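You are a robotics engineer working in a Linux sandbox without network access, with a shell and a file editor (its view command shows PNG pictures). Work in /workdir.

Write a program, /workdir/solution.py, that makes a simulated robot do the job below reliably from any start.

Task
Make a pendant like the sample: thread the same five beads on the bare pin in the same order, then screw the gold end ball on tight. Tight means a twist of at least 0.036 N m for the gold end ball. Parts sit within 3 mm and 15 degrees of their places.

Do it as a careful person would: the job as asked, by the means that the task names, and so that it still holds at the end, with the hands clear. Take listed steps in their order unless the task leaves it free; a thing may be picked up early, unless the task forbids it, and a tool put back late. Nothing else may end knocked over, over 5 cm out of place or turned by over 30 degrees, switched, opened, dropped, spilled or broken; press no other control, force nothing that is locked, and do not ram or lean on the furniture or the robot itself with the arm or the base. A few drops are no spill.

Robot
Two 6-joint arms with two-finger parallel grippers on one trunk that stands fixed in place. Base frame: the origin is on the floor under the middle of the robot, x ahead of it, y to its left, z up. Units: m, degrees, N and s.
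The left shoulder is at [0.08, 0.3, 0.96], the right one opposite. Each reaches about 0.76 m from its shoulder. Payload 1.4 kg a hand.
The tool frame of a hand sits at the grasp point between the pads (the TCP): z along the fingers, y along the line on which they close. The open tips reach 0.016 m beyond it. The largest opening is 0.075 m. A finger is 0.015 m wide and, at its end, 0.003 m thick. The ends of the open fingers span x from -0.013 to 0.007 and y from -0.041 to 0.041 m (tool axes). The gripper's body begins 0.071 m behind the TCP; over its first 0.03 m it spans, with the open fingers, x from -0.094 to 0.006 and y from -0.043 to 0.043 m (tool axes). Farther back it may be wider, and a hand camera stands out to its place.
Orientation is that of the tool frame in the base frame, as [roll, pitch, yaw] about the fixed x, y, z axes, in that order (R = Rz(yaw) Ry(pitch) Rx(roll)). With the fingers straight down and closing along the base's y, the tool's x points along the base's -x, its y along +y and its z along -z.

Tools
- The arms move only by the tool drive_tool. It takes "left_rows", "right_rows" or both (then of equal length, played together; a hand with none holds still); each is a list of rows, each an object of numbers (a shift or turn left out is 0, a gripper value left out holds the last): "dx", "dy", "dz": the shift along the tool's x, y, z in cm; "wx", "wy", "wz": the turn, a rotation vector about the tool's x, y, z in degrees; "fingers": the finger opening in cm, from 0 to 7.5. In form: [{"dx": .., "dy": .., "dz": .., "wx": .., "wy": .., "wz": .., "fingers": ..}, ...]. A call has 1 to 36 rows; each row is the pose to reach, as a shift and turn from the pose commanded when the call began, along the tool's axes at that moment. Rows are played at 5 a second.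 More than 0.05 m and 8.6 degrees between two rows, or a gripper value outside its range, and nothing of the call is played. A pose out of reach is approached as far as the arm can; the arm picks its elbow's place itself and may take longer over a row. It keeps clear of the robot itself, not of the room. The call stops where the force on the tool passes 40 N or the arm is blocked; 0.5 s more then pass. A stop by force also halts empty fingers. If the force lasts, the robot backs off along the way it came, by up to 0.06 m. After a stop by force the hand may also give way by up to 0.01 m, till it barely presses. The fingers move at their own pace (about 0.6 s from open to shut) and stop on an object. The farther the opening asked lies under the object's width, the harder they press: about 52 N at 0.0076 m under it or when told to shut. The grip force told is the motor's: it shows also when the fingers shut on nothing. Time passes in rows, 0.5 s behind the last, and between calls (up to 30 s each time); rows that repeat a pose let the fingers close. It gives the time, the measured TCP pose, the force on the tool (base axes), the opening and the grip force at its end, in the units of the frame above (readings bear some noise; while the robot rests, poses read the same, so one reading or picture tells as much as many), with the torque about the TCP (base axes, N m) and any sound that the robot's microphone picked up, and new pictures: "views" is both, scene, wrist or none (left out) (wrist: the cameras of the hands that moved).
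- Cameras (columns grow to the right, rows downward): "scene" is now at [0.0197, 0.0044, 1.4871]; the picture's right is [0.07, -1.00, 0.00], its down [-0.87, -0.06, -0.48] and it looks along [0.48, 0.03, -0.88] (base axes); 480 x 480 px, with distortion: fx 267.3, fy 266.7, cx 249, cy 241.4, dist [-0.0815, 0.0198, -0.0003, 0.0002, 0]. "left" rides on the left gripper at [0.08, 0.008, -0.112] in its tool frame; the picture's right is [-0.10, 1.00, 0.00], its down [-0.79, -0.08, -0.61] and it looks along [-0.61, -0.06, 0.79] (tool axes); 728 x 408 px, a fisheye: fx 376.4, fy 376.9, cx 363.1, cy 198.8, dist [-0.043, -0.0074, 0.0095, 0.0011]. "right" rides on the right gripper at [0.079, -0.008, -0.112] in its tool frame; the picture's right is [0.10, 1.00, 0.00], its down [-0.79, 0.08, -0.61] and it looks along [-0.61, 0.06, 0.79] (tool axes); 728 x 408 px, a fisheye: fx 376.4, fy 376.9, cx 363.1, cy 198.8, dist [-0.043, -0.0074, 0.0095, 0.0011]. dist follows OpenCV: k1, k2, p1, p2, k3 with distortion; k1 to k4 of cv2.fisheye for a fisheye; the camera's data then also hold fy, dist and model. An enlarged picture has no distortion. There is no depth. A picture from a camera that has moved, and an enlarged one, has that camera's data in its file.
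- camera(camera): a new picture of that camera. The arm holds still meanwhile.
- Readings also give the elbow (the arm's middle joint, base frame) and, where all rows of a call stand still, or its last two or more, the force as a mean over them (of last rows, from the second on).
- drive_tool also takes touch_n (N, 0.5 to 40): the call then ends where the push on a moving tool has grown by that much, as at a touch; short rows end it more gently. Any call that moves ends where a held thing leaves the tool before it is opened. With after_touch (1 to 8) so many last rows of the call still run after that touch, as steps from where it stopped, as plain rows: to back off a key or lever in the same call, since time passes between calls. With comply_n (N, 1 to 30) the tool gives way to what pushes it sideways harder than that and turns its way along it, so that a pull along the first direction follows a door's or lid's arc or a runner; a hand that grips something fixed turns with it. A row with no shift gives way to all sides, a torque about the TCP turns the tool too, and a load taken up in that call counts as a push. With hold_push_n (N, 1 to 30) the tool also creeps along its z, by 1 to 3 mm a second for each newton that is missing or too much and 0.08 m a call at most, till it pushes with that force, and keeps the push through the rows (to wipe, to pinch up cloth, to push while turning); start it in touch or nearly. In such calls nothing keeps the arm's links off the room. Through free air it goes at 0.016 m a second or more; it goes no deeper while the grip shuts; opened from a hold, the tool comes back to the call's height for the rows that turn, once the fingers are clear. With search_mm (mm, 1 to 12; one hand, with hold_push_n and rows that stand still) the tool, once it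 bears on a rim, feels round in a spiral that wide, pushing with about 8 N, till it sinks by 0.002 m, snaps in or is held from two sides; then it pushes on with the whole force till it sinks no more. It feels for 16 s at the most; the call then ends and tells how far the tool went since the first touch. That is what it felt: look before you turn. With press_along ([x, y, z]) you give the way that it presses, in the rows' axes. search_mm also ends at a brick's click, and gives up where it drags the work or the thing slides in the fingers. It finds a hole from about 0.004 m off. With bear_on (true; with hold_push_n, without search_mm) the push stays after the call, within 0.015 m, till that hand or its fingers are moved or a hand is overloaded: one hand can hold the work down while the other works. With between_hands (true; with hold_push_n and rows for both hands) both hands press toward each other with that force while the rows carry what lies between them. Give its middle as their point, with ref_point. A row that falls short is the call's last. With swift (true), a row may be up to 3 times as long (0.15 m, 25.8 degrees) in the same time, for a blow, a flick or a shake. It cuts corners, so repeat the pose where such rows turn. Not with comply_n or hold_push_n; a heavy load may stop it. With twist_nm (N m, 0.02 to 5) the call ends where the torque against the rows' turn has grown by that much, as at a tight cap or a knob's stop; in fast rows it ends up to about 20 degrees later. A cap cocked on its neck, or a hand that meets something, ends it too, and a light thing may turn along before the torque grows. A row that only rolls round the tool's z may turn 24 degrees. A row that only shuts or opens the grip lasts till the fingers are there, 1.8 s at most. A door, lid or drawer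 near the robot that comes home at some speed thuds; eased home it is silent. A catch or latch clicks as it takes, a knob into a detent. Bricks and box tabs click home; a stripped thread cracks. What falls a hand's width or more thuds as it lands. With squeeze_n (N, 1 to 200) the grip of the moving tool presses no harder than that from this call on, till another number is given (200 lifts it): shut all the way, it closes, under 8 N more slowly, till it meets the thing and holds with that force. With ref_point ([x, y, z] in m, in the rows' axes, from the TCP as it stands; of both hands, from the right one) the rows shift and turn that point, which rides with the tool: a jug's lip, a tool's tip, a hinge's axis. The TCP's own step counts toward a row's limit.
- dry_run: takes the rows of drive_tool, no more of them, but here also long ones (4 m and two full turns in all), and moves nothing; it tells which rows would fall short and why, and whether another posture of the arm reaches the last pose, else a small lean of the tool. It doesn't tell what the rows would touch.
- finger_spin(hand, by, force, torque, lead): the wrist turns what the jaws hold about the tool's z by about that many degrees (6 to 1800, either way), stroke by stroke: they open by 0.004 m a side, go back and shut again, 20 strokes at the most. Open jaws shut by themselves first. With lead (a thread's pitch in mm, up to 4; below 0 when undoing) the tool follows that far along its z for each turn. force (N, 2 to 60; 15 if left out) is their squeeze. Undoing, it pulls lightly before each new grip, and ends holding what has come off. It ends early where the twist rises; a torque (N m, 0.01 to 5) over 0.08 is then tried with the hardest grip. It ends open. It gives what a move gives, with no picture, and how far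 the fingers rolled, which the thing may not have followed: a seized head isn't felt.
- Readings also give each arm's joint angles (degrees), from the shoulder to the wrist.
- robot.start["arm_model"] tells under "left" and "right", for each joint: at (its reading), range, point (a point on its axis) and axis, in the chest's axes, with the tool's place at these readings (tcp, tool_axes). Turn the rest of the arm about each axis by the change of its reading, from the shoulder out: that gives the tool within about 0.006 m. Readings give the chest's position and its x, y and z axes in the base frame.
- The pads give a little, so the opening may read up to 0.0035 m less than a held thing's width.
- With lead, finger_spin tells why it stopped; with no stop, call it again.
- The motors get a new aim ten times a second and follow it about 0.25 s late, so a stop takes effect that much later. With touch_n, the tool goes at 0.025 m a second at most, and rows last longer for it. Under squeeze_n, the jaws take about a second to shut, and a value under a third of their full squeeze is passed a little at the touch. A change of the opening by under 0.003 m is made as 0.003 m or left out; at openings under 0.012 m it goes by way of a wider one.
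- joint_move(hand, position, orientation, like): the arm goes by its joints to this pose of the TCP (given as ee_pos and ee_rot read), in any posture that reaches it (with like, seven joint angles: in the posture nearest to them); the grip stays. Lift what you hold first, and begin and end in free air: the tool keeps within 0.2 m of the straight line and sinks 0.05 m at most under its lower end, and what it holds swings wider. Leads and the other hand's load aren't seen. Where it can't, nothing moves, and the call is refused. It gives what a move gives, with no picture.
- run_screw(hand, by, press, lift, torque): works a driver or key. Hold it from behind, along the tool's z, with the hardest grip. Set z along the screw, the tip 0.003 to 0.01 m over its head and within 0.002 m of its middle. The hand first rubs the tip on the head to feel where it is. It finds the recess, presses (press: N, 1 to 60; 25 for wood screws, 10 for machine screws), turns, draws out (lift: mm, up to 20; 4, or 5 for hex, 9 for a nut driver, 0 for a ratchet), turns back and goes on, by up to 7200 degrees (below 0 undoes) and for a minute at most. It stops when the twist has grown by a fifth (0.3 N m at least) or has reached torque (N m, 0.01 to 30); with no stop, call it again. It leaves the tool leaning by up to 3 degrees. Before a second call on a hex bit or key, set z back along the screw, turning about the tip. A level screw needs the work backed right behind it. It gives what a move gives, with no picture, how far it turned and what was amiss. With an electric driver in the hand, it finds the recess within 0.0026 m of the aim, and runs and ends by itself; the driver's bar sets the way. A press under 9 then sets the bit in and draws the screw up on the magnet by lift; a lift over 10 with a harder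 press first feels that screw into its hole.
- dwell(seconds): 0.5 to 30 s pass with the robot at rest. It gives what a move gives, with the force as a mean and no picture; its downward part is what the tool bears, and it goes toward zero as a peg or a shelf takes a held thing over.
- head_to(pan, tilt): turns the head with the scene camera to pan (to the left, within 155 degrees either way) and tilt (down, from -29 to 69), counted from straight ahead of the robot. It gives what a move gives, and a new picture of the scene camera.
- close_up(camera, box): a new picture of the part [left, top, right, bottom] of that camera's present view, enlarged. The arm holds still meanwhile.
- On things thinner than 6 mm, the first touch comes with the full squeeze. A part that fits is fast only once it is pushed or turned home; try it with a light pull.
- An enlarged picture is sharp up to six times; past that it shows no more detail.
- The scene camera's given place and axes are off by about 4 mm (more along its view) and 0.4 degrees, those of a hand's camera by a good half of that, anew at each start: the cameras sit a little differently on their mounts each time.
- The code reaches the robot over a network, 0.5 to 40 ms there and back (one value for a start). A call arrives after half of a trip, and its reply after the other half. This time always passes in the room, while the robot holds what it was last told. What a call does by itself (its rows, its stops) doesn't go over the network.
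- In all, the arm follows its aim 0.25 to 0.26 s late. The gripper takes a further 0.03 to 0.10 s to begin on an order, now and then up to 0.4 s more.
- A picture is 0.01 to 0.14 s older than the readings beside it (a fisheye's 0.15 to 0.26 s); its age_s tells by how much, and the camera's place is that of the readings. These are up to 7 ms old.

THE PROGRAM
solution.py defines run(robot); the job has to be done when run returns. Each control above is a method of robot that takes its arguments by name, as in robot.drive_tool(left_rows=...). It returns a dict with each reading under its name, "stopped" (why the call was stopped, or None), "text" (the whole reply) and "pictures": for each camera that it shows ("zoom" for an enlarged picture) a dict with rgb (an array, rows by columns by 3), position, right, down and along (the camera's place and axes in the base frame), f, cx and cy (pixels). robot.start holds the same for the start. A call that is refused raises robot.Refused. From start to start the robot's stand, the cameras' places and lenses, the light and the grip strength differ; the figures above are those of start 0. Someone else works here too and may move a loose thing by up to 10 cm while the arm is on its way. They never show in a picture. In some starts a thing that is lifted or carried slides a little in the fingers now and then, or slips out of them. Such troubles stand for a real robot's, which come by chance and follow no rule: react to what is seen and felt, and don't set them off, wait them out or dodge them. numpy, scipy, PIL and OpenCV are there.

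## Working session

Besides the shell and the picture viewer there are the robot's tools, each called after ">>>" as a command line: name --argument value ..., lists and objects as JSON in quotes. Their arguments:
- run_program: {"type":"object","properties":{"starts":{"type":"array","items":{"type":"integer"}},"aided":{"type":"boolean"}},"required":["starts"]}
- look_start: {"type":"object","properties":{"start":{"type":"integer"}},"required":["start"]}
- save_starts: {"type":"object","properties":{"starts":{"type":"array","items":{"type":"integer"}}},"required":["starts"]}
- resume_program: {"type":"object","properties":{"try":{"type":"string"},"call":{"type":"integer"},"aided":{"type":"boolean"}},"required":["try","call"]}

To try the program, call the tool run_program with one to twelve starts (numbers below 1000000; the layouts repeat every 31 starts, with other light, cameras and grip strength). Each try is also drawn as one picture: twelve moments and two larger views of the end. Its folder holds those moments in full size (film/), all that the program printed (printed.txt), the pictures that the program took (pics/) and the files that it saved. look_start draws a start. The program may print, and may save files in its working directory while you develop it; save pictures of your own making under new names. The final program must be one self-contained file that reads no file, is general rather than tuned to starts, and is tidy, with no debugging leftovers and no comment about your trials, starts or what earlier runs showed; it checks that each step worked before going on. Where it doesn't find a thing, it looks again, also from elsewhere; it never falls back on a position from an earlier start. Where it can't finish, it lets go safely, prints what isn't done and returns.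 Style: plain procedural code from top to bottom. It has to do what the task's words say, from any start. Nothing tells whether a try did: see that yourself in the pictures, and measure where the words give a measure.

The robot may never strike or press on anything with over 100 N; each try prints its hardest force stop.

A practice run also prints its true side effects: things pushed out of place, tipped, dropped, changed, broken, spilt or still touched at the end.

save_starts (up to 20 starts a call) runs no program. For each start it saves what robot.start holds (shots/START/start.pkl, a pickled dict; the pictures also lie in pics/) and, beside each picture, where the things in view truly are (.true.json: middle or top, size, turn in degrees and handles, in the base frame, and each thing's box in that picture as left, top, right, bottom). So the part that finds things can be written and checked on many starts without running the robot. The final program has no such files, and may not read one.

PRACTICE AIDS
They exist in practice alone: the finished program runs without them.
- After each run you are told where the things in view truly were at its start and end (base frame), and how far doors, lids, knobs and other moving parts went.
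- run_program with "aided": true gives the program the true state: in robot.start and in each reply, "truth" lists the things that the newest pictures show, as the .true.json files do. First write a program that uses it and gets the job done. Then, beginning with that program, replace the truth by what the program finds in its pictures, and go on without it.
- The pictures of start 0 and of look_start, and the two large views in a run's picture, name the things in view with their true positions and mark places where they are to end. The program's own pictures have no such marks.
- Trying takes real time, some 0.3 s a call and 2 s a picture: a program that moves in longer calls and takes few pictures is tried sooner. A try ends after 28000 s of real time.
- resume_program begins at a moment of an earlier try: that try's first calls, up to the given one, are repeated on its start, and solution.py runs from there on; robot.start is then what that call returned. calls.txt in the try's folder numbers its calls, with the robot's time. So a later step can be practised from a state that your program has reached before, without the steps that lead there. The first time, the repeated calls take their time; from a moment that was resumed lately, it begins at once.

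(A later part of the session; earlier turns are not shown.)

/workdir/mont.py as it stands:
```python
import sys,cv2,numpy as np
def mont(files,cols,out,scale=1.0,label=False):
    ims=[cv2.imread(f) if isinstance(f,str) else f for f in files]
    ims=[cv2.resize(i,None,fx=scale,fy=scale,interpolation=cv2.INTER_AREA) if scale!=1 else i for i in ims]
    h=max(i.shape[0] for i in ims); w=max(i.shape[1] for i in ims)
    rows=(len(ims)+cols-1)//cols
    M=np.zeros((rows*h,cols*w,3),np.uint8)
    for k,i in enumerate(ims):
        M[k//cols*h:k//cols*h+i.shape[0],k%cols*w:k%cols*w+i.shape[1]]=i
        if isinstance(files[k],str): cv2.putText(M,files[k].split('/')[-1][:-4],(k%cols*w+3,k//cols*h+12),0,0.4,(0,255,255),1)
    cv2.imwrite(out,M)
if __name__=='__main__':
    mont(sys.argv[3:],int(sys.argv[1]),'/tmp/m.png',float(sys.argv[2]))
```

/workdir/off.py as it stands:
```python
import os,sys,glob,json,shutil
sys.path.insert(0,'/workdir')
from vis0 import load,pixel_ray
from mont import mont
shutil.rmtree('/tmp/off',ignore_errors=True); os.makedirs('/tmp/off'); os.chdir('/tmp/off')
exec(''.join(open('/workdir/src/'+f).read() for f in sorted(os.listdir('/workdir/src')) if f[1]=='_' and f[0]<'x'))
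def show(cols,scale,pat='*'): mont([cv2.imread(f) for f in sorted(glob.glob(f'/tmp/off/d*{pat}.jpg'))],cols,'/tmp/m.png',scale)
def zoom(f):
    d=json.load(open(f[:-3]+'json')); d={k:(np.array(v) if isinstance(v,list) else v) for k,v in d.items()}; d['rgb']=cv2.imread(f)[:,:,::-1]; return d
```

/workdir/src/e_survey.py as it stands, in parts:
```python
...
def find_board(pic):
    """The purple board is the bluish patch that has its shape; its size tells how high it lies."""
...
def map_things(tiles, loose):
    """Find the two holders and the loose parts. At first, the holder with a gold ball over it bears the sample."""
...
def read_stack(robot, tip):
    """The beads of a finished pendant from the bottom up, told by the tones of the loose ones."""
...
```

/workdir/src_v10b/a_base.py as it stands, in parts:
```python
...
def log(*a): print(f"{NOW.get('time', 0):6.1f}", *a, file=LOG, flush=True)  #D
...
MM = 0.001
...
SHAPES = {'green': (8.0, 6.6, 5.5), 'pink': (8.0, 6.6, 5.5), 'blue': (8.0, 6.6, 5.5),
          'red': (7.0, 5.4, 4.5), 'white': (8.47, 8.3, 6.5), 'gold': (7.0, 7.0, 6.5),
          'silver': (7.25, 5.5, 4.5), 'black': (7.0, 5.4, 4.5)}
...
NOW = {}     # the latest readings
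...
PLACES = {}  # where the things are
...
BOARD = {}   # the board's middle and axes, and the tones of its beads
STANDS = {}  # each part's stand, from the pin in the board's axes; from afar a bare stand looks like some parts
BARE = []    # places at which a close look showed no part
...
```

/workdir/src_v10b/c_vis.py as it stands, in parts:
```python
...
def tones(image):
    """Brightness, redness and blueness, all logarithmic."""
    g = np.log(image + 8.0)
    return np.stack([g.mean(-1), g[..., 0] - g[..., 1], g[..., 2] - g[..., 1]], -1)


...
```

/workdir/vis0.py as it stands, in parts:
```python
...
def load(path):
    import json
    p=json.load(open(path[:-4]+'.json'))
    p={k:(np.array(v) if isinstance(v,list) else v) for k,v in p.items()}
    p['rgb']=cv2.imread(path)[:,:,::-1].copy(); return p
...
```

```bash
cd /workdir && cat > t_light.py <<'E'
exec(open('/workdir/off.py').read())
import pickle
np.set_printoptions(precision=2,suppress=True,linewidth=200)
def feats(d):
    out=[]
    for cam in ('left','right'):
        im=cv2.imread(f'{d}/pics/000_{cam}.png')[...,::-1].astype(np.float32)
        body=im[330:400,250:480]; t=np.median(tones(body),(0,1))
        g=im.mean(2); n=g-cv2.GaussianBlur(g,(0,0),2); grain=np.median(np.abs(n[330:400,250:480]))
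        gx=np.hypot(cv2.Sobel(np.log(g+8),cv2.CV_32F,1,0),cv2.Sobel(np.log(g+8),cv2.CV_32F,0,1)); g2=cv2.GaussianBlur(np.log(g+8),(0,0),2); gy=np.hypot(cv2.Sobel(g2,cv2.CV_32F,1,0),cv2.Sobel(g2,cv2.CV_32F,0,1))
        m=gy[100:400,100:630]>np.percentile(gy[100:400,100:630],99)
        out+=[*t,grain,np.median((gx/(gy+1e-6))[100:400,100:630][m])]
    im=cv2.imread(f'{d}/pics/000_scene.png')[...,::-1].astype(np.float32)
    t=np.median(tones(im),(0,1)); g=im.mean(2); n=g-cv2.GaussianBlur(g,(0,0),2)
    g1=np.log(g+8); gx=np.hypot(cv2.Sobel(g1,cv2.CV_32F,1,0),cv2.Sobel(g1,cv2.CV_32F,0,1)); g2=cv2.GaussianBlur(g1,(0,0),2); gy=np.hypot(cv2.Sobel(g2,cv2.CV_32F,1,0),cv2.Sobel(g2,cv2.CV_32F,0,1))
    m=gy>np.percentile(gy,99)
    out+=[*t,np.median(np.abs(n)),np.median((gx/(gy+1e-6))[m]),json.load(open(f'{d}/pics/000_scene.json'))['f']/100]
    return out
old={}
for r in sorted(glob.glob('/workdir/runs/0[3-9]*_start*')):
    if os.path.exists(r+'/pics/000_left.png') and os.path.exists(r+'/pics/000_scene.png'): old.setdefault(r.split('start')[1],r)
O=np.array([feats(r) for r in old.values()])
new=[d for d in sorted(glob.glob('/workdir/shots/6?????')) if os.path.basename(d) not in old]; N=np.array([feats(d) for d in new])
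names=[c+k for c in 'LRS' for k in ('bri','red','blu','grain','sharp')]+['f']
print(len(O),len(N))
A=np.vstack([O,N]); Z=(N-np.median(A,0))/(1.48*np.median(np.abs(A-np.median(A,0)),0))
for k,n in enumerate(names):
    print(n,'old',np.percentile(O[:,k],[0,50,100]),'new',[(os.path.basename(new[i]),round(float(N[i,k]),2)) for i in (N[:,k].argmin(),N[:,k].argmax())])
for i in np.argsort(-(Z**2).sum(1))[:20]:
    s=int(os.path.basename(new[i])); print(s,s%31,' '.join(f'{n}{z:+.1f}' for n,z in zip(names,Z[i]) if abs(z)>1.5))
E
python3 t_light.py
```

```text
91 60
Lbri old [4.11 4.34 4.62] new [('630003', 4.15), ('630016', 4.56)]
Lred old [0.13 0.2  0.33] new [('600009', 0.15), ('630004', 0.27)]
Lblu old [-0.19 -0.09  0.  ] new [('600018', -0.17), ('610020', -0.01)]
Lgrain old [0.84 1.34 2.23] new [('630016', 0.93), ('630013', 2.25)]
Lsharp old [1.62 1.88 2.28] new [('610005', 1.58), ('600013', 2.1)]
Rbri old [4.17 4.3  4.56] new [('630018', 4.14), ('600017', 4.56)]
Rred old [0.03 0.21 0.29] new [('610020', 0.14), ('600012', 0.31)]
Rblu old [-0.18 -0.09  0.03] new [('600012', -0.17), ('610020', -0.01)]
Rgrain old [0.78 1.43 2.31] new [('610009', 0.84), ('600010', 2.36)]
Rsharp old [1.69 1.92 2.32] new [('610017', 1.68), ('610018', 2.18)]
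Sbri old [4.83 5.02 5.21] new [('600018', 4.83), ('600011', 5.23)]
Sred old [0.02 0.15 0.2 ] new [('630009', 0.08), ('600014', 0.25)]
Sblu old [-0.16 -0.1  -0.  ] new [('630004', -0.2), ('610007', -0.05)]
Sgrain old [0.74 1.44 2.35] new [('610006', 0.76), ('600020', 2.37)]
Ssharp old [1.82 2.12 2.37] new [('610003', 1.85), ('630001', 2.45)]
f old [2.04 2.41 2.83] new [('630019', 2.05), ('610016', 2.84)]
610020 2 Lblu+2.3 Rred-3.0 Rblu+3.1 Sred-2.4 Sblu+1.7
630004 22 Lbri+2.0 Lred+2.8 Lblu-1.6 Rblu-2.0 Rsharp-1.8 Sblu-3.7
600012 7 Rred+4.9 Rblu-2.7
600020 15 Lbri+1.5 Lgrain+1.6 Rbri+1.5 Rred-1.7 Rblu+2.6 Sbri+2.3 Sgrain+2.2
610005 18 Lsharp-2.9 Rred-2.7 Rsharp-1.6 Sred-1.7 Ssharp+1.5
600009 4 Lbri+2.2 Lred-2.0 Lgrain+1.8 Rred-2.7 Rblu+1.7 Rsharp-1.6
630016 3 Lbri+2.8 Rbri+2.8 Rblu+2.3
600014 9 Sred+3.8 Sblu-2.1
600018 13 Lred+2.0 Lblu-2.5 Sbri-2.3 Sblu-1.9 Ssharp-1.5
600004 30 Lgrain+1.7 Lsharp+1.6 Sblu-3.1
610004 17 Rred+1.6 Rblu-1.8 Rsharp+2.2 Sblu-2.1 Ssharp+1.8
630020 7 Rsharp+2.0 Sred-1.5 Sgrain+1.8 Ssharp+2.0
600017 12 Rbri+2.9 Rgrain+1.5 Sblu-2.0 Sgrain+1.8
600003 29 Lgrain+1.6 Sred+2.6 Sblu-1.8 Sgrain+1.9 Ssharp+1.5
610017 30 Rbri+2.3 Rred+1.8 Rsharp-2.0 Sgrain+1.8
630003 21 Lbri-2.2 Rred-1.8 Rblu+2.5
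600016 11 Rbri-1.7 Rred+2.0 Rblu-2.6
610001 14 Lred-1.6 Rbri+2.2 Rblu+2.2
610002 15 Lbri+1.9 Rbri+1.6 Rgrain+1.7 Sblu-2.2
600019 14 Rgrain+1.8 Ssharp-1.5
```

```bash
cd /workdir && python3 final.py && cp solution.py final_v11.py && diff final_v10.py final_v11.py; grep -n "#D" src/e_survey.py | cut -c1-220; cat t_stack2.py | head -30
```

```text
unused top: set()
long lines [] lines 1227
639,644c639,642
< def find_board(pic):
<     """The purple board is the bluest wide patch before the robot; its size tells how high it lies."""
<     step = 1 * MM
<     x, y = np.mgrid[0.15:0.85:step, -0.6:0.6:step]
<     guess = NOW['chest position'][2] - 0.15
<     uv = project(pic, np.dstack([x, y, np.full_like(x, guess)])).astype(np.float32)
---
> def blue_patches(pic, height):
>     """The corners of the wide bluish patches before the robot, bluest first, as if they lay at a height."""
>     x, y = np.mgrid[0.15:0.85:MM, -0.6:0.6:MM]
>     uv = project(pic, np.dstack([x, y, np.full_like(x, height)])).astype(np.float32)
648,659c646,666
<     i, j = np.unravel_index(smooth.argmax(), smooth.shape)
<     patch = ndimage.binary_fill_holes(cv2.blur(blueness, (3, 3)) > smooth[i, j] - 0.13)
<     labels = ndimage.label(cv2.morphologyEx(patch.astype(np.uint8), cv2.MORPH_OPEN, np.ones((31, 31))))[0]
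<     corners = cv2.boxPoints(cv2.minAreaRect(np.argwhere(labels == labels[i, j]).astype(np.float32)))
<     corners = np.c_[corners * step + [x[0, 0], y[0, 0]], np.full(4, guess)]
<     short, long = sorted(np.diff(corners[:3], axis=0), key=np.linalg.norm)
<     scales = np.array(FELT) * 2 * MM / [np.linalg.norm(long), np.linalg.norm(short)]
<     if abs(scales[0] / scales[1] - 1) > 0.08 or abs(scales[0] - 1) > 0.3:
<         return False
<     BOARD['middle'] = pic['position'] + (corners.mean(0) - pic['position']) * scales[0]
<     BOARD['axes'] = rotation([0, 0, np.degrees(np.arctan2(long[1], long[0])) % 180])
<     return True
---
>     for _ in range(16):
>         i, j = np.unravel_index(smooth.argmax(), smooth.shape)
>         patch = ndimage.binary_fill_holes(cv2.blur(blueness, (3, 3)) > smooth[i, j] - 0.13)
>         labels = ndimage.label(cv2.morphologyEx(patch.astype(np.uint8), cv2.MORPH_OPEN, np.ones((31, 31))))[0]
>         patch = np.argwhere(labels == labels[i, j]).astype(np.float32)
>         box = cv2.minAreaRect(patch)
>         if len(patch) > 0.8 * np.prod(box[1]):
>             yield np.c_[cv2.boxPoints(box) * MM + [x[0, 0], y[0, 0]], np.full(4, height)]
>         smooth[np.hypot(x - x[i, j], y - y[i, j]) < 0.12] = -1
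> 
> 
> def find_board(pic):
>     """The purple board is the bluish patch that has its shape; its size tells how high it lies."""
>     for corners in blue_patches(pic, NOW['chest position'][2] - 0.15):
>         short, long = sorted(np.diff(corners[:3], axis=0), key=np.linalg.norm)
>         scales = np.array(FELT) * 2 * MM / [np.linalg.norm(long), np.linalg.norm(short)]
>         if abs(scales[0] / scales[1] - 1) < 0.08 and abs(scales[0] - 1) < 0.3:
>             BOARD['middle'] = pic['position'] + (corners.mean(0) - pic['position']) * scales[0]
>             BOARD['axes'] = rotation([0, 0, np.degrees(np.arctan2(long[1], long[0])) % 180])
>             return True
>     return False
18:        log('patch', x[i, j], y[i, j], smooth[i, j], box[1], len(patch) / max(1, np.prod(box[1])))  #D
29:        log('board', scales)  #D
89:        log('survey', name, place / MM, round(score, 2))  #D
108:        log('holder', top / MM, round(score, 2))  #D
114:    log('balls', np.array([h[0] for h in holders]))  #D
151:    log('stack', round(score, 2), [(''.join(n[0] + n[2] for n in o), round(misfit(o), 2)) for o in ranked[:3]])  #D
exec(open('/workdir/off.py').read())
from d6 import *
BOARD['axes']=rotation([0,0,90])
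def feat(pic,name,place,above):
    middle=place+(half_height(above)+half_height(name))*UP
    cover = bead_outlines(above, pic, middle)[0] + [*flattened(pic, place, middle) * MM, 0, 0]
    outline = bead_outlines(name, pic, place)[0]
    image = facing(pic, place, 9 * MM, 0.2 * MM)
    band = np.zeros(image.shape[:2], np.uint8)
    for rim, value in ((outline[:, :2] * 0.85, 1), (cover[:, :2] + [0, 0.7 * MM], 0)):
        cv2.fillConvexPoly(band, np.round(rim / (0.2 * MM) + len(image) // 2).astype(np.int32), value)
    t=tones(image); g=t[...,0].astype(np.float32)
    gx=np.abs(cv2.Sobel(cv2.GaussianBlur(g,(0,0),1.5),cv2.CV_32F,1,0))[band>0]
    o=image.astype(np.uint8)[:,:,::-1].copy(); cv2.drawContours(o,cv2.findContours(band,cv2.RETR_LIST,cv2.CHAIN_APPROX_NONE)[0],-1,(0,255,255)); ims.append(o)
    return np.r_[np.median(t[band>0],0),np.log(np.median(gx))]
ims=[]; F={}
for s in STARTS:
    d=get(s); pic=d['tileR'][0]
    ball,sc=find_bead(pic,'gold',d['pin']+np.array([50,-135,896])*MM,14*MM)
    z=ball-61*MM*UP; seq=['green','silver','white','pink','black','gold']
    for n,a in zip(seq,seq[1:]):
        F.setdefault(n+' stack',[]).append(feat(pic,n,z+half_height(n)*UP,a)); z=z+2*half_height(n)*UP
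    for n in SHAPES:
        if n=='gold': continue
        pic=d['tileL' if OFF[n][1]>0 else 'tileR'][0]
        p,_=find_bead(pic,n,d['pin']+np.array(OFF[n])*MM,14*MM)
        F.setdefault(n+' loose',[]).append(feat(pic,n,p,'pink'))
for k in sorted(F):
    v=np.array(F[k]); print(k,v.mean(0),v.std(0), *((lambda e:('diff',e.mean(0),e.std(0)))(v-F[k.replace('stack','loose')]) if 'stack' in k else ()))
mont(ims,12,'/tmp/m.png',1.25)
```

```bash
cd /workdir && cat > t_replay.py <<'E'
exec(open('/workdir/off.py').read())
cv2.setNumThreads(1)
NOW['chest position']=[0,0,0.96]
LOG=[]
def log(*a): LOG.append(a)
def dump(*a,**k): pass
seen=set(); rng=np.random.default_rng(0)
for r in sorted(glob.glob('/workdir/runs/0[4-9]*_start*'),reverse=True):
    s=r.split('start')[1]
    fs=sorted(glob.glob(r+'/pics/*_scene.png'))[1:]
    if s in seen or not fs: continue
    k=int(fs[0][-13:-10]); zs=[f'{r}/pics/{k+i:03d}_zoom.png' for i in (1,2,3,4)]
    if k>15 or not all(map(os.path.exists,zs)): continue
    seen.add(s)
    for cast in ((0,0,0),rng.choice([-1,1],3)*[0.12,0.05,0.05]):
        gain=np.exp(cast[0]+np.array([cast[1],0,cast[2]]))
        P=[zoom(z) for z in zs]
        for p in P: p['rgb']=np.clip(p['rgb']*gain,0,255).astype(np.uint8)
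        for m in (PLACES,BOARD,STANDS,BARE,LOG): m.clear()
        BOARD['tones']={}; BOARD['view']=None
        ok=find_board(P[0]) and map_things(P[1:3],SHAPES)
        enlarge=lambda *a: P[3]
        order=read_stack(None,PLACES['sample']) if ok else None
        sv={}
        for l in LOG:
            if l[0]=='survey': sv[l[1]]=l[3]
        st=[l for l in LOG if l[0]=='stack']
        OFF=dict(black=(-45,65),blue=(-45,110),silver=(-50,-110),gold=(-50,-155),green=(30,110),pink=(30,155),red=(-50,-65),white=(-45,155))
        err={n:np.linalg.norm((PLACES[n]-PLACES['pin'])[:2]/MM-OFF[n]) if n in PLACES else 999 for n in OFF} if ok else {'-':999}
        print(s,np.round(cast,2).tolist(),'OK' if order==['green','silver','white','pink','black'] and max(err.values())<5 else 'BAD',max(err,key=err.get),round(max(err.values()),1),
          'holder',min([l[2] for l in LOG if l[0]=='holder'] or [0]),'bead',min(sv,key=sv.get) if sv else '-',min(sv.values() or [0]),'stack',*( (st[0][1],[float(x[1]) for x in st[0][2][:2]]) if st else ()),flush=True)
E
OMP_NUM_THREADS=1 nohup nice -n 19 python3 t_replay.py > /tmp/replay.txt 2>&1 &
sleep 25; cat /tmp/replay.txt
```

```text
899300 [0, 0, 0] OK gold 1.7 holder 0.64 bead black 0.49 stack 0.42 [0.32, 0.81]
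```

>>> run_program --starts '[610020,630004,600012,600020,610005,600009,630016,600014,600018,600004,610001,600010]'

```text
start 610020: the program ran to its end; ended at 916 s after 582 calls; force stops 0; side effects: none; picture: runs/078_start610020/film.png
truly, at the start (base frame, m): green glass bead middle [0.455, 0.16, 0.824], turned -90.0 degrees; fluted silver bead middle [0.375, -0.06, 0.823], turned -90.0 degrees; white pearl bead middle [0.38, 0.205, 0.825], turned -90.0 degrees; pink glass bead middle [0.455, 0.205, 0.824], turned -90.0 degrees; black glass bead middle [0.38, 0.115, 0.823], turned -90.0 degrees; gold end ball middle [0.375, -0.105, 0.826], turned -90.0 degrees; blue glass bead middle [0.38, 0.16, 0.824], turned -90.0 degrees; packing drawer middle [0.503, 0.3, 0.699], slid to 0.0 (shut 0.0, open 0.28); sample pendant middle [0.475, -0.085, 0.861], turned -90.0 degrees; bare pendant pin middle [0.425, 0.05, 0.857], turned -90.0 degrees; bead board middle [0.425, 0.05, 0.816], turned -90.0 degrees; terminal enter key middle [0.601, -0.124, 0.827], slid to -0.0 (shut 0.0, open 0.002); terminal zero key middle [0.601, -0.1, 0.827], slid to -0.0 (shut 0.0, open 0.002); terminal nine key middle [0.622, -0.124, 0.827], slid to -0.0 (shut 0.0, open 0.002); red glass bead middle [0.375, -0.015, 0.823], turned -90.0 degrees; terminal eight key middle [0.622, -0.1, 0.827], slid to -0.0 (shut 0.0, open 0.002)
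truly, at the end (base frame, m): green glass bead middle [0.427, 0.05, 0.841], turned -106.0 degrees; fluted silver bead middle [0.426, 0.051, 0.851], turned -91.0 degrees; white pearl bead middle [0.426, 0.051, 0.862], turned -119.0 degrees; pink glass bead middle [0.426, 0.051, 0.874], turned -143.0 degrees; black glass bead middle [0.427, 0.051, 0.884], turned 156.0 degrees; gold end ball middle [0.426, 0.05, 0.895], turned -3.0 degrees; blue glass bead middle [0.382, 0.161, 0.824], turned -90.0 degrees; packing drawer middle [0.503, 0.3, 0.699], slid to 0.0 (shut 0.0, open 0.28); sample pendant middle [0.475, -0.085, 0.861], turned -90.0 degrees; bare pendant pin middle [0.426, 0.05, 0.857], turned -92.0 degrees; bead board middle [0.426, 0.05, 0.816], turned -90.0 degrees; terminal enter key middle [0.601, -0.124, 0.827], slid to -0.0 (shut 0.0, open 0.002); red glass bead middle [0.376, -0.014, 0.823], turned -90.0 degrees; terminal nine key middle [0.622, -0.124, 0.827], slid to -0.0 (shut 0.0, open 0.002); terminal zero key middle [0.601, -0.1, 0.827], slid to -0.0 (shut 0.0, open 0.002); terminal six key middle [0.643, -0.124, 0.827], slid to -0.0 (shut 0.0, open 0.002)
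truly, parts that move: packing drawer slides from 0 (shut) to 280 (open) mm: 0 at the start, 0 to 0 on the way, 0 at the end; terminal enter key slides from 0 (shut) to 2 (open) mm: -0 at the start, -0 to -0 on the way, -0 at the end; terminal zero key slides from 0 (shut) to 2 (open) mm: -0 at the start, -0 to -0 on the way, -0 at the end; terminal nine key slides from 0 (shut) to 2 (open) mm: -0 at the start, -0 to -0 on the way, -0 at the end; terminal eight key slides from 0 (shut) to 2 (open) mm: -0 at the start, -0 to -0 on the way, -0 at the end; terminal six key slides from 0 (shut) to 2 (open) mm: -0 at the start, -0 to -0 on the way, -0 at the end; terminal clear key slides from 0 (shut) to 2 (open) mm: -0 at the start, -0 to -0 on the way, -0 at the end; terminal five key slides from 0 (shut) to 2 (open) mm: -0 at the start, -0 to -0 on the way, -0 at the end
The gold ball holds against a twist of 0.08 N m.
Done: green, silver, white, pink, black and the gold ball, screwed tight.

start 630004: the program ran to its end; ended at 1010 s after 632 calls; force stops 0; side effects: none; picture: runs/078_start630004/film.png
truly, at the start (base frame, m): green glass bead middle [0.555, 0.11, 0.824], turned -90.0 degrees; fluted silver bead middle [0.475, -0.11, 0.823], turned -90.0 degrees; white pearl bead middle [0.48, 0.155, 0.825], turned -90.0 degrees; pink glass bead middle [0.555, 0.155, 0.824], turned -90.0 degrees; black glass bead middle [0.48, 0.065, 0.823], turned -90.0 degrees; gold end ball middle [0.475, -0.155, 0.826], turned -90.0 degrees; blue glass bead middle [0.48, 0.11, 0.824], turned -90.0 degrees; sample pendant middle [0.575, -0.135, 0.861], turned -90.0 degrees; red glass bead middle [0.475, -0.065, 0.823], turned -90.0 degrees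; packing drawer middle [0.603, 0.25, 0.699], slid to 0.0 (shut 0.0, open 0.28); bare pendant pin middle [0.525, 0.0, 0.857], turned -90.0 degrees; bead board middle [0.525, 0.0, 0.816], turned -90.0 degrees; terminal enter key middle [0.701, -0.174, 0.827], slid to -0.0 (shut 0.0, open 0.002); terminal zero key middle [0.701, -0.15, 0.827], slid to -0.0 (shut 0.0, open 0.002); terminal clear key middle [0.701, -0.126, 0.827], slid to -0.0 (shut 0.0, open 0.002); terminal eight key middle [0.722, -0.15, 0.827], slid to -0.0 (shut 0.0, open 0.002)
truly, at the end (base frame, m): green glass bead middle [0.527, 0.0, 0.841], turned -104.0 degrees; fluted silver bead middle [0.527, 0.0, 0.851], turned -104.0 degrees; white pearl bead middle [0.526, 0.001, 0.862], turned -131.0 degrees; pink glass bead middle [0.526, 0.0, 0.874], turned -157.0 degrees; black glass bead middle [0.526, 0.001, 0.884], turned 53.0 degrees; gold end ball middle [0.526, 0.0, 0.895], turned -8.0 degrees; blue glass bead middle [0.482, 0.111, 0.824], turned -90.0 degrees; sample pendant middle [0.576, -0.135, 0.861], turned -90.0 degrees; red glass bead middle [0.476, -0.064, 0.823], turned -90.0 degrees; packing drawer middle [0.603, 0.25, 0.699], slid to 0.0 (shut 0.0, open 0.28)
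truly, parts that move: packing drawer slides from 0 (shut) to 280 (open) mm: 0 at the start, 0 to 0 on the way, 0 at the end; terminal enter key slides from 0 (shut) to 2 (open) mm: -0 at the start, -0 to -0 on the way, -0 at the end; terminal zero key slides from 0 (shut) to 2 (open) mm: -0 at the start, -0 to -0 on the way, -0 at the end; terminal clear key slides from 0 (shut) to 2 (open) mm: -0 at the start, -0 to -0 on the way, -0 at the end; terminal eight key slides from 0 (shut) to 2 (open) mm: -0 at the start, -0 to -0 on the way, -0 at the end; terminal seven key slides from 0 (shut) to 2 (open) mm: -0 at the start, -0 to -0 on the way, -0 at the end; pink ring box lid turns from 0 (shut) to 100 (open) degrees: -0 at the start, -0 to -0 on the way, -0 at the end; terminal nine key slides from 0 (shut) to 2 (open) mm: -0 at the start, -0 to -0 on the way, -0 at the end
The gold ball holds against a twist of 0.12 N m.
Done: green, silver, white, pink, black and the gold ball, screwed tight.

start 600012: the program ran to its end; ended at 1019 s after 645 calls; force stops 0; side effects: none; picture: runs/078_start600012/film.png
truly, at the start (base frame, m): green glass bead middle [0.555, 0.11, 0.824], turned -90.0 degrees; fluted silver bead middle [0.475, -0.11, 0.823], turned -90.0 degrees; white pearl bead middle [0.48, 0.155, 0.825], turned -90.0 degrees; pink glass bead middle [0.555, 0.155, 0.824], turned -90.0 degrees; black glass bead middle [0.48, 0.065, 0.823], turned -90.0 degrees; gold end ball middle [0.475, -0.155, 0.826], turned -90.0 degrees; blue glass bead middle [0.48, 0.11, 0.824], turned -90.0 degrees; sample pendant middle [0.575, -0.135, 0.861], turned -90.0 degrees; red glass bead middle [0.475, -0.065, 0.823], turned -90.0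 degrees; packing drawer middle [0.603, 0.25, 0.699], slid to 0.0 (shut 0.0, open 0.28); bare pendant pin middle [0.525, 0.0, 0.857], turned -90.0 degrees; bead board middle [0.525, 0.0, 0.816], turned -90.0 degrees; terminal enter key middle [0.701, -0.174, 0.827], slid to -0.0 (shut 0.0, open 0.002); terminal zero key middle [0.701, -0.15, 0.827], slid to -0.0 (shut 0.0, open 0.002); terminal nine key middle [0.722, -0.174, 0.827], slid to -0.0 (shut 0.0, open 0.002); terminal clear key middle [0.701, -0.126, 0.827], slid to -0.0 (shut 0.0, open 0.002)
truly, at the end (base frame, m): green glass bead middle [0.526, 0.001, 0.841], turned -102.0 degrees; fluted silver bead middle [0.526, 0.001, 0.851], turned -102.0 degrees; white pearl bead middle [0.526, 0.001, 0.862], turned -102.0 degrees; pink glass bead middle [0.526, 0.001, 0.874], turned -125.0 degrees; black glass bead middle [0.526, 0.0, 0.884], turned -123.0 degrees; gold end ball middle [0.526, 0.0, 0.895], turned -4.0 degrees; blue glass bead middle [0.482, 0.111, 0.824], turned -90.0 degrees; sample pendant middle [0.575, -0.135, 0.861], turned -90.0 degrees; red glass bead middle [0.476, -0.064, 0.823], turned -90.0 degrees; packing drawer middle [0.603, 0.25, 0.699], slid to 0.0 (shut 0.0, open 0.28)
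truly, parts that move: packing drawer slides from 0 (shut) to 280 (open) mm: 0 at the start, 0 to 0 on the way, 0 at the end; terminal enter key slides from 0 (shut) to 2 (open) mm: -0 at the start, -0 to -0 on the way, -0 at the end; terminal zero key slides from 0 (shut) to 2 (open) mm: -0 at the start, -0 to -0 on the way, -0 at the end; terminal nine key slides from 0 (shut) to 2 (open) mm: -0 at the start, -0 to -0 on the way, -0 at the end; terminal clear key slides from 0 (shut) to 2 (open) mm: -0 at the start, -0 to -0 on the way, -0 at the end; terminal seven key slides from 0 (shut) to 2 (open) mm: -0 at the start, -0 to -0 on the way, -0 at the end; terminal eight key slides from 0 (shut) to 2 (open) mm: -0 at the start, -0 to -0 on the way, -0 at the end; pink ring box lid turns from 0 (shut) to 100 (open) degrees: -0 at the start, -0 to -0 on the way, -0 at the end
The gold ball holds against a twist of 0.13 N m.
Done: green, silver, white, pink, black and the gold ball, screwed tight.

start 600020: the program ran to its end; ended at 973 s after 620 calls; force stops 0; side effects: none; picture: runs/078_start600020/film.png
truly, at the start (base frame, m): green glass bead middle [0.405, 0.06, 0.824], turned -90.0 degrees; fluted silver bead middle [0.325, -0.16, 0.823], turned -90.0 degrees; white pearl bead middle [0.33, 0.105, 0.825], turned -90.0 degrees; pink glass bead middle [0.405, 0.105, 0.824], turned -90.0 degrees; black glass bead middle [0.33, 0.015, 0.823], turned -90.0 degrees; gold end ball middle [0.325, -0.205, 0.826], turned -90.0 degrees; sample pendant middle [0.425, -0.185, 0.861], turned -90.0 degrees; terminal enter key middle [0.551, -0.224, 0.827], slid to -0.0 (shut 0.0, open 0.002); terminal zero key middle [0.551, -0.2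, 0.827], slid to -0.0 (shut 0.0, open 0.002); terminal nine key middle [0.572, -0.224, 0.827], slid to -0.0 (shut 0.0, open 0.002); terminal clear key middle [0.551, -0.176, 0.827], slid to -0.0 (shut 0.0, open 0.002); red glass bead middle [0.325, -0.115, 0.823], turned -90.0 degrees; terminal eight key middle [0.572, -0.2, 0.827], slid to -0.0 (shut 0.0, open 0.002); terminal six key middle [0.593, -0.224, 0.827], slid to -0.0 (shut 0.0, open 0.002); packing drawer middle [0.453, 0.2, 0.699], slid to 0.0 (shut 0.0, open 0.28); terminal seven key middle [0.572, -0.176, 0.827], slid to -0.0 (shut 0.0, open 0.002)
truly, at the end (base frame, m): green glass bead middle [0.375, -0.05, 0.841], turned -160.0 degrees; fluted silver bead middle [0.375, -0.05, 0.851], turned -162.0 degrees; white pearl bead middle [0.376, -0.05, 0.862], turned 152.0 degrees; pink glass bead middle [0.376, -0.05, 0.874], turned 80.0 degrees; black glass bead middle [0.376, -0.049, 0.884], turned 22.0 degrees; gold end ball middle [0.376, -0.05, 0.895], turned -7.0 degrees; sample pendant middle [0.425, -0.185, 0.861], turned -90.0 degrees; terminal enter key middle [0.551, -0.224, 0.827], slid to -0.0 (shut 0.0, open 0.002); red glass bead middle [0.326, -0.115, 0.823], turned -90.0 degrees; terminal zero key middle [0.551, -0.2, 0.827], slid to -0.0 (shut 0.0, open 0.002); terminal nine key middle [0.572, -0.224, 0.827], slid to -0.0 (shut 0.0, open 0.002); terminal eight key middle [0.572, -0.2, 0.827], slid to -0.0 (shut 0.0, open 0.002); terminal clear key middle [0.551, -0.176, 0.827], slid to -0.0 (shut 0.0, open 0.002); terminal six key middle [0.593, -0.224, 0.827], slid to -0.0 (shut 0.0, open 0.002); terminal seven key middle [0.572, -0.176, 0.827], slid to -0.0 (shut 0.0, open 0.002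); terminal five key middle [0.593, -0.2, 0.827], slid to -0.0 (shut 0.0, open 0.002)
truly, parts that move: terminal enter key slides from 0 (shut) to 2 (open) mm: -0 at the start, -0 to -0 on the way, -0 at the end; terminal zero key slides from 0 (shut) to 2 (open) mm: -0 at the start, -0 to -0 on the way, -0 at the end; terminal nine key slides from 0 (shut) to 2 (open) mm: -0 at the start, -0 to -0 on the way, -0 at the end; terminal clear key slides from 0 (shut) to 2 (open) mm: -0 at the start, -0 to -0 on the way, -0 at the end; terminal eight key slides from 0 (shut) to 2 (open) mm: -0 at the start, -0 to -0 on the way, -0 at the end; terminal six key slides from 0 (shut) to 2 (open) mm: -0 at the start, -0 to -0 on the way, -0 at the end; packing drawer slides from 0 (shut) to 280 (open) mm: 0 at the start, 0 to 0 on the way, 0 at the end; terminal seven key slides from 0 (shut) to 2 (open) mm: -0 at the start, -0 to -0 on the way, -0 at the end
The gold ball holds against a twist of 0.08 N m.
Done: green, silver, white, pink, black and the gold ball, screwed tight.

start 610005: the program ran to its end; ended at 925 s after 598 calls; force stops 0; side effects: none; picture: runs/078_start610005/film.png
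truly, at the start (base frame, m): green glass bead middle [0.455, -0.04, 0.824], turned -90.0 degrees; fluted silver bead middle [0.375, -0.26, 0.823], turned -90.0 degrees; white pearl bead middle [0.38, 0.005, 0.825], turned -90.0 degrees; pink glass bead middle [0.455, 0.005, 0.824], turned -90.0 degrees; black glass bead middle [0.38, -0.085, 0.823], turned -90.0 degrees; gold end ball middle [0.375, -0.305, 0.826], turned -90.0 degrees; sample pendant middle [0.475, -0.285, 0.861], turned -90.0 degrees; red glass bead middle [0.375, -0.215, 0.823], turned -90.0 degrees; bare pendant pin middle [0.425, -0.15, 0.857], turned -90.0 degrees; bead board middle [0.425, -0.15, 0.816], turned -90.0 degrees; terminal zero key middle [0.601, -0.3, 0.827], slid to -0.0 (shut 0.0, open 0.002); terminal enter key middle [0.601, -0.324, 0.827], slid to -0.0 (shut 0.0, open 0.002); terminal clear key middle [0.601, -0.276, 0.827], slid to -0.0 (shut 0.0, open 0.002); terminal eight key middle [0.622, -0.3, 0.827], slid to -0.0 (shut 0.0, open 0.002); terminal nine key middle [0.622, -0.324, 0.827], slid to -0.0 (shut 0.0, open 0.002); terminal seven key middle [0.622, -0.276, 0.827], slid to -0.0 (shut 0.0, open 0.002)
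truly, at the end (base frame, m): green glass bead middle [0.426, -0.15, 0.841], turned -153.0 degrees; fluted silver bead middle [0.426, -0.15, 0.851], turned 97.0 degrees; white pearl bead middle [0.426, -0.15, 0.862], turned 97.0 degrees; pink glass bead middle [0.426, -0.15, 0.874], turned 59.0 degrees; black glass bead middle [0.426, -0.149, 0.884], turned -78.0 degrees; gold end ball middle [0.426, -0.15, 0.895], turned -39.0 degrees; sample pendant middle [0.476, -0.285, 0.861], turned -90.0 degrees; red glass bead middle [0.376, -0.215, 0.823], turned -90.0 degrees; bare pendant pin middle [0.426, -0.15, 0.857], turned -92.0 degrees; bead board middle [0.426, -0.15, 0.816], turned -90.0 degrees; terminal enter key middle [0.601, -0.324, 0.827], slid to -0.0 (shut 0.0, open 0.002); terminal zero key middle [0.601, -0.3, 0.827], slid to -0.0 (shut 0.0, open 0.002); terminal clear key middle [0.601, -0.276, 0.827], slid to -0.0 (shut 0.0, open 0.002); terminal nine key middle [0.622, -0.324, 0.827], slid to -0.0 (shut 0.0, open 0.002); terminal eight key middle [0.622, -0.3, 0.827], slid to -0.0 (shut 0.0, open 0.002); terminal seven key middle [0.622, -0.276, 0.827], slid to -0.0 (shut 0.0, open 0.002)
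truly, parts that move: terminal zero key slides from 0 (shut) to 2 (open) mm: -0 at the start, -0 to -0 on the way, -0 at the end; terminal enter key slides from 0 (shut) to 2 (open) mm: -0 at the start, -0 to -0 on the way, -0 at the end; terminal clear key slides from 0 (shut) to 2 (open) mm: -0 at the start, -0 to -0 on the way, -0 at the end; terminal eight key slides from 0 (shut) to 2 (open) mm: -0 at the start, -0 to -0 on the way, -0 at the end; terminal nine key slides from 0 (shut) to 2 (open) mm: -0 at the start, -0 to -0 on the way, -0 at the end; terminal seven key slides from 0 (shut) to 2 (open) mm: -0 at the start, -0 to -0 on the way, -0 at the end; packing drawer slides from 0 (shut) to 280 (open) mm: 0 at the start, 0 to 0 on the way, 0 at the end; pink ring box lid turns from 0 (shut) to 100 (open) degrees: -0 at the start, -0 to -0 on the way, -0 at the end
The gold ball holds against a twist of 0.09 N m.
Done: green, silver, white, pink, black and the gold ball, screwed tight.

start 600009: the program ran to its end; ended at 903 s after 589 calls; force stops 0; side effects: none; picture: runs/078_start600009/film.png
truly, at the start (base frame, m): green glass bead middle [0.505, 0.01, 0.824], turned -90.0 degrees; fluted silver bead middle [0.425, -0.21, 0.823], turned -90.0 degrees; white pearl bead middle [0.43, 0.055, 0.825], turned -90.0 degrees; pink glass bead middle [0.505, 0.055, 0.824], turned -90.0 degrees; black glass bead middle [0.43, -0.035, 0.823], turned -90.0 degrees; gold end ball middle [0.425, -0.255, 0.826], turned -90.0 degrees; sample pendant middle [0.525, -0.235, 0.861], turned -90.0 degrees; red glass bead middle [0.425, -0.165, 0.823], turned -90.0 degrees; bare pendant pin middle [0.475, -0.1, 0.857], turned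 -90.0 degrees; bead board middle [0.475, -0.1, 0.816], turned -90.0 degrees; terminal enter key middle [0.651, -0.274, 0.827], slid to -0.0 (shut 0.0, open 0.002); terminal zero key middle [0.651, -0.25, 0.827], slid to -0.0 (shut 0.0, open 0.002); terminal clear key middle [0.651, -0.226, 0.827], slid to -0.0 (shut 0.0, open 0.002); terminal nine key middle [0.672, -0.274, 0.827], slid to -0.0 (shut 0.0, open 0.002); terminal eight key middle [0.672, -0.25, 0.827], slid to -0.0 (shut 0.0, open 0.002); packing drawer middle [0.553, 0.15, 0.699], slid to 0.0 (shut 0.0, open 0.28)
truly, at the end (base frame, m): green glass bead middle [0.476, -0.1, 0.841], turned -101.0 degrees; fluted silver bead middle [0.476, -0.099, 0.851], turned -63.0 degrees; white pearl bead middle [0.476, -0.099, 0.862], turned -21.0 degrees; pink glass bead middle [0.476, -0.099, 0.874], turned -123.0 degrees; black glass bead middle [0.476, -0.099, 0.884], turned -126.0 degrees; gold end ball middle [0.476, -0.1, 0.895], turned 2.0 degrees; sample pendant middle [0.525, -0.235, 0.861], turned -90.0 degrees; red glass bead middle [0.426, -0.164, 0.823], turned -90.0 degrees; bare pendant pin middle [0.476, -0.1, 0.857], turned -92.0 degrees; bead board middle [0.476, -0.1, 0.816], turned -90.0 degrees; terminal enter key middle [0.651, -0.274, 0.827], slid to -0.0 (shut 0.0, open 0.002); terminal zero key middle [0.651, -0.25, 0.827], slid to -0.0 (shut 0.0, open 0.002); terminal nine key middle [0.672, -0.274, 0.827], slid to -0.0 (shut 0.0, open 0.002); terminal clear key middle [0.651, -0.226, 0.827], slid to -0.0 (shut 0.0, open 0.002); terminal eight key middle [0.672, -0.25, 0.827], slid to -0.0 (shut 0.0, open 0.002); terminal six key middle [0.693, -0.274, 0.827], slid to -0.0 (shut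 0.0, open 0.002)
truly, parts that move: terminal enter key slides from 0 (shut) to 2 (open) mm: -0 at the start, -0 to -0 on the way, -0 at the end; terminal zero key slides from 0 (shut) to 2 (open) mm: -0 at the start, -0 to -0 on the way, -0 at the end; terminal clear key slides from 0 (shut) to 2 (open) mm: -0 at the start, -0 to -0 on the way, -0 at the end; terminal nine key slides from 0 (shut) to 2 (open) mm: -0 at the start, -0 to -0 on the way, -0 at the end; terminal eight key slides from 0 (shut) to 2 (open) mm: -0 at the start, -0 to -0 on the way, -0 at the end; packing drawer slides from 0 (shut) to 280 (open) mm: 0 at the start, 0 to 0 on the way, 0 at the end; terminal seven key slides from 0 (shut) to 2 (open) mm: -0 at the start, -0 to -0 on the way, -0 at the end; pink ring box lid turns from 0 (shut) to 100 (open) degrees: -0 at the start, -0 to -0 on the way, -0 at the end
The gold ball holds against a twist of 0.11 N m.
Done: green, silver, white, pink, black and the gold ball, screwed tight.

start 630016: the program ran to its end; ended at 924 s after 592 calls; force stops 0; side effects: none; picture: runs/078_start630016/film.png
truly, at the start (base frame, m): green glass bead middle [0.455, -0.04, 0.824], turned -90.0 degrees; fluted silver bead middle [0.375, -0.26, 0.823], turned -90.0 degrees; white pearl bead middle [0.38, 0.005, 0.825], turned -90.0 degrees; pink glass bead middle [0.455, 0.005, 0.824], turned -90.0 degrees; black glass bead middle [0.38, -0.085, 0.823], turned -90.0 degrees; gold end ball middle [0.375, -0.305, 0.826], turned -90.0 degrees; sample pendant middle [0.475, -0.285, 0.861], turned -90.0 degrees; red glass bead middle [0.375, -0.215, 0.823], turned -90.0 degrees; bare pendant pin middle [0.425, -0.15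, 0.857], turned -90.0 degrees; bead board middle [0.425, -0.15, 0.816], turned -90.0 degrees; terminal zero key middle [0.601, -0.3, 0.827], slid to -0.0 (shut 0.0, open 0.002); terminal enter key middle [0.601, -0.324, 0.827], slid to -0.0 (shut 0.0, open 0.002); terminal clear key middle [0.601, -0.276, 0.827], slid to -0.0 (shut 0.0, open 0.002); terminal eight key middle [0.622, -0.3, 0.827], slid to -0.0 (shut 0.0, open 0.002); terminal nine key middle [0.622, -0.324, 0.827], slid to -0.0 (shut 0.0, open 0.002); terminal seven key middle [0.622, -0.276, 0.827], slid to -0.0 (shut 0.0, open 0.002)
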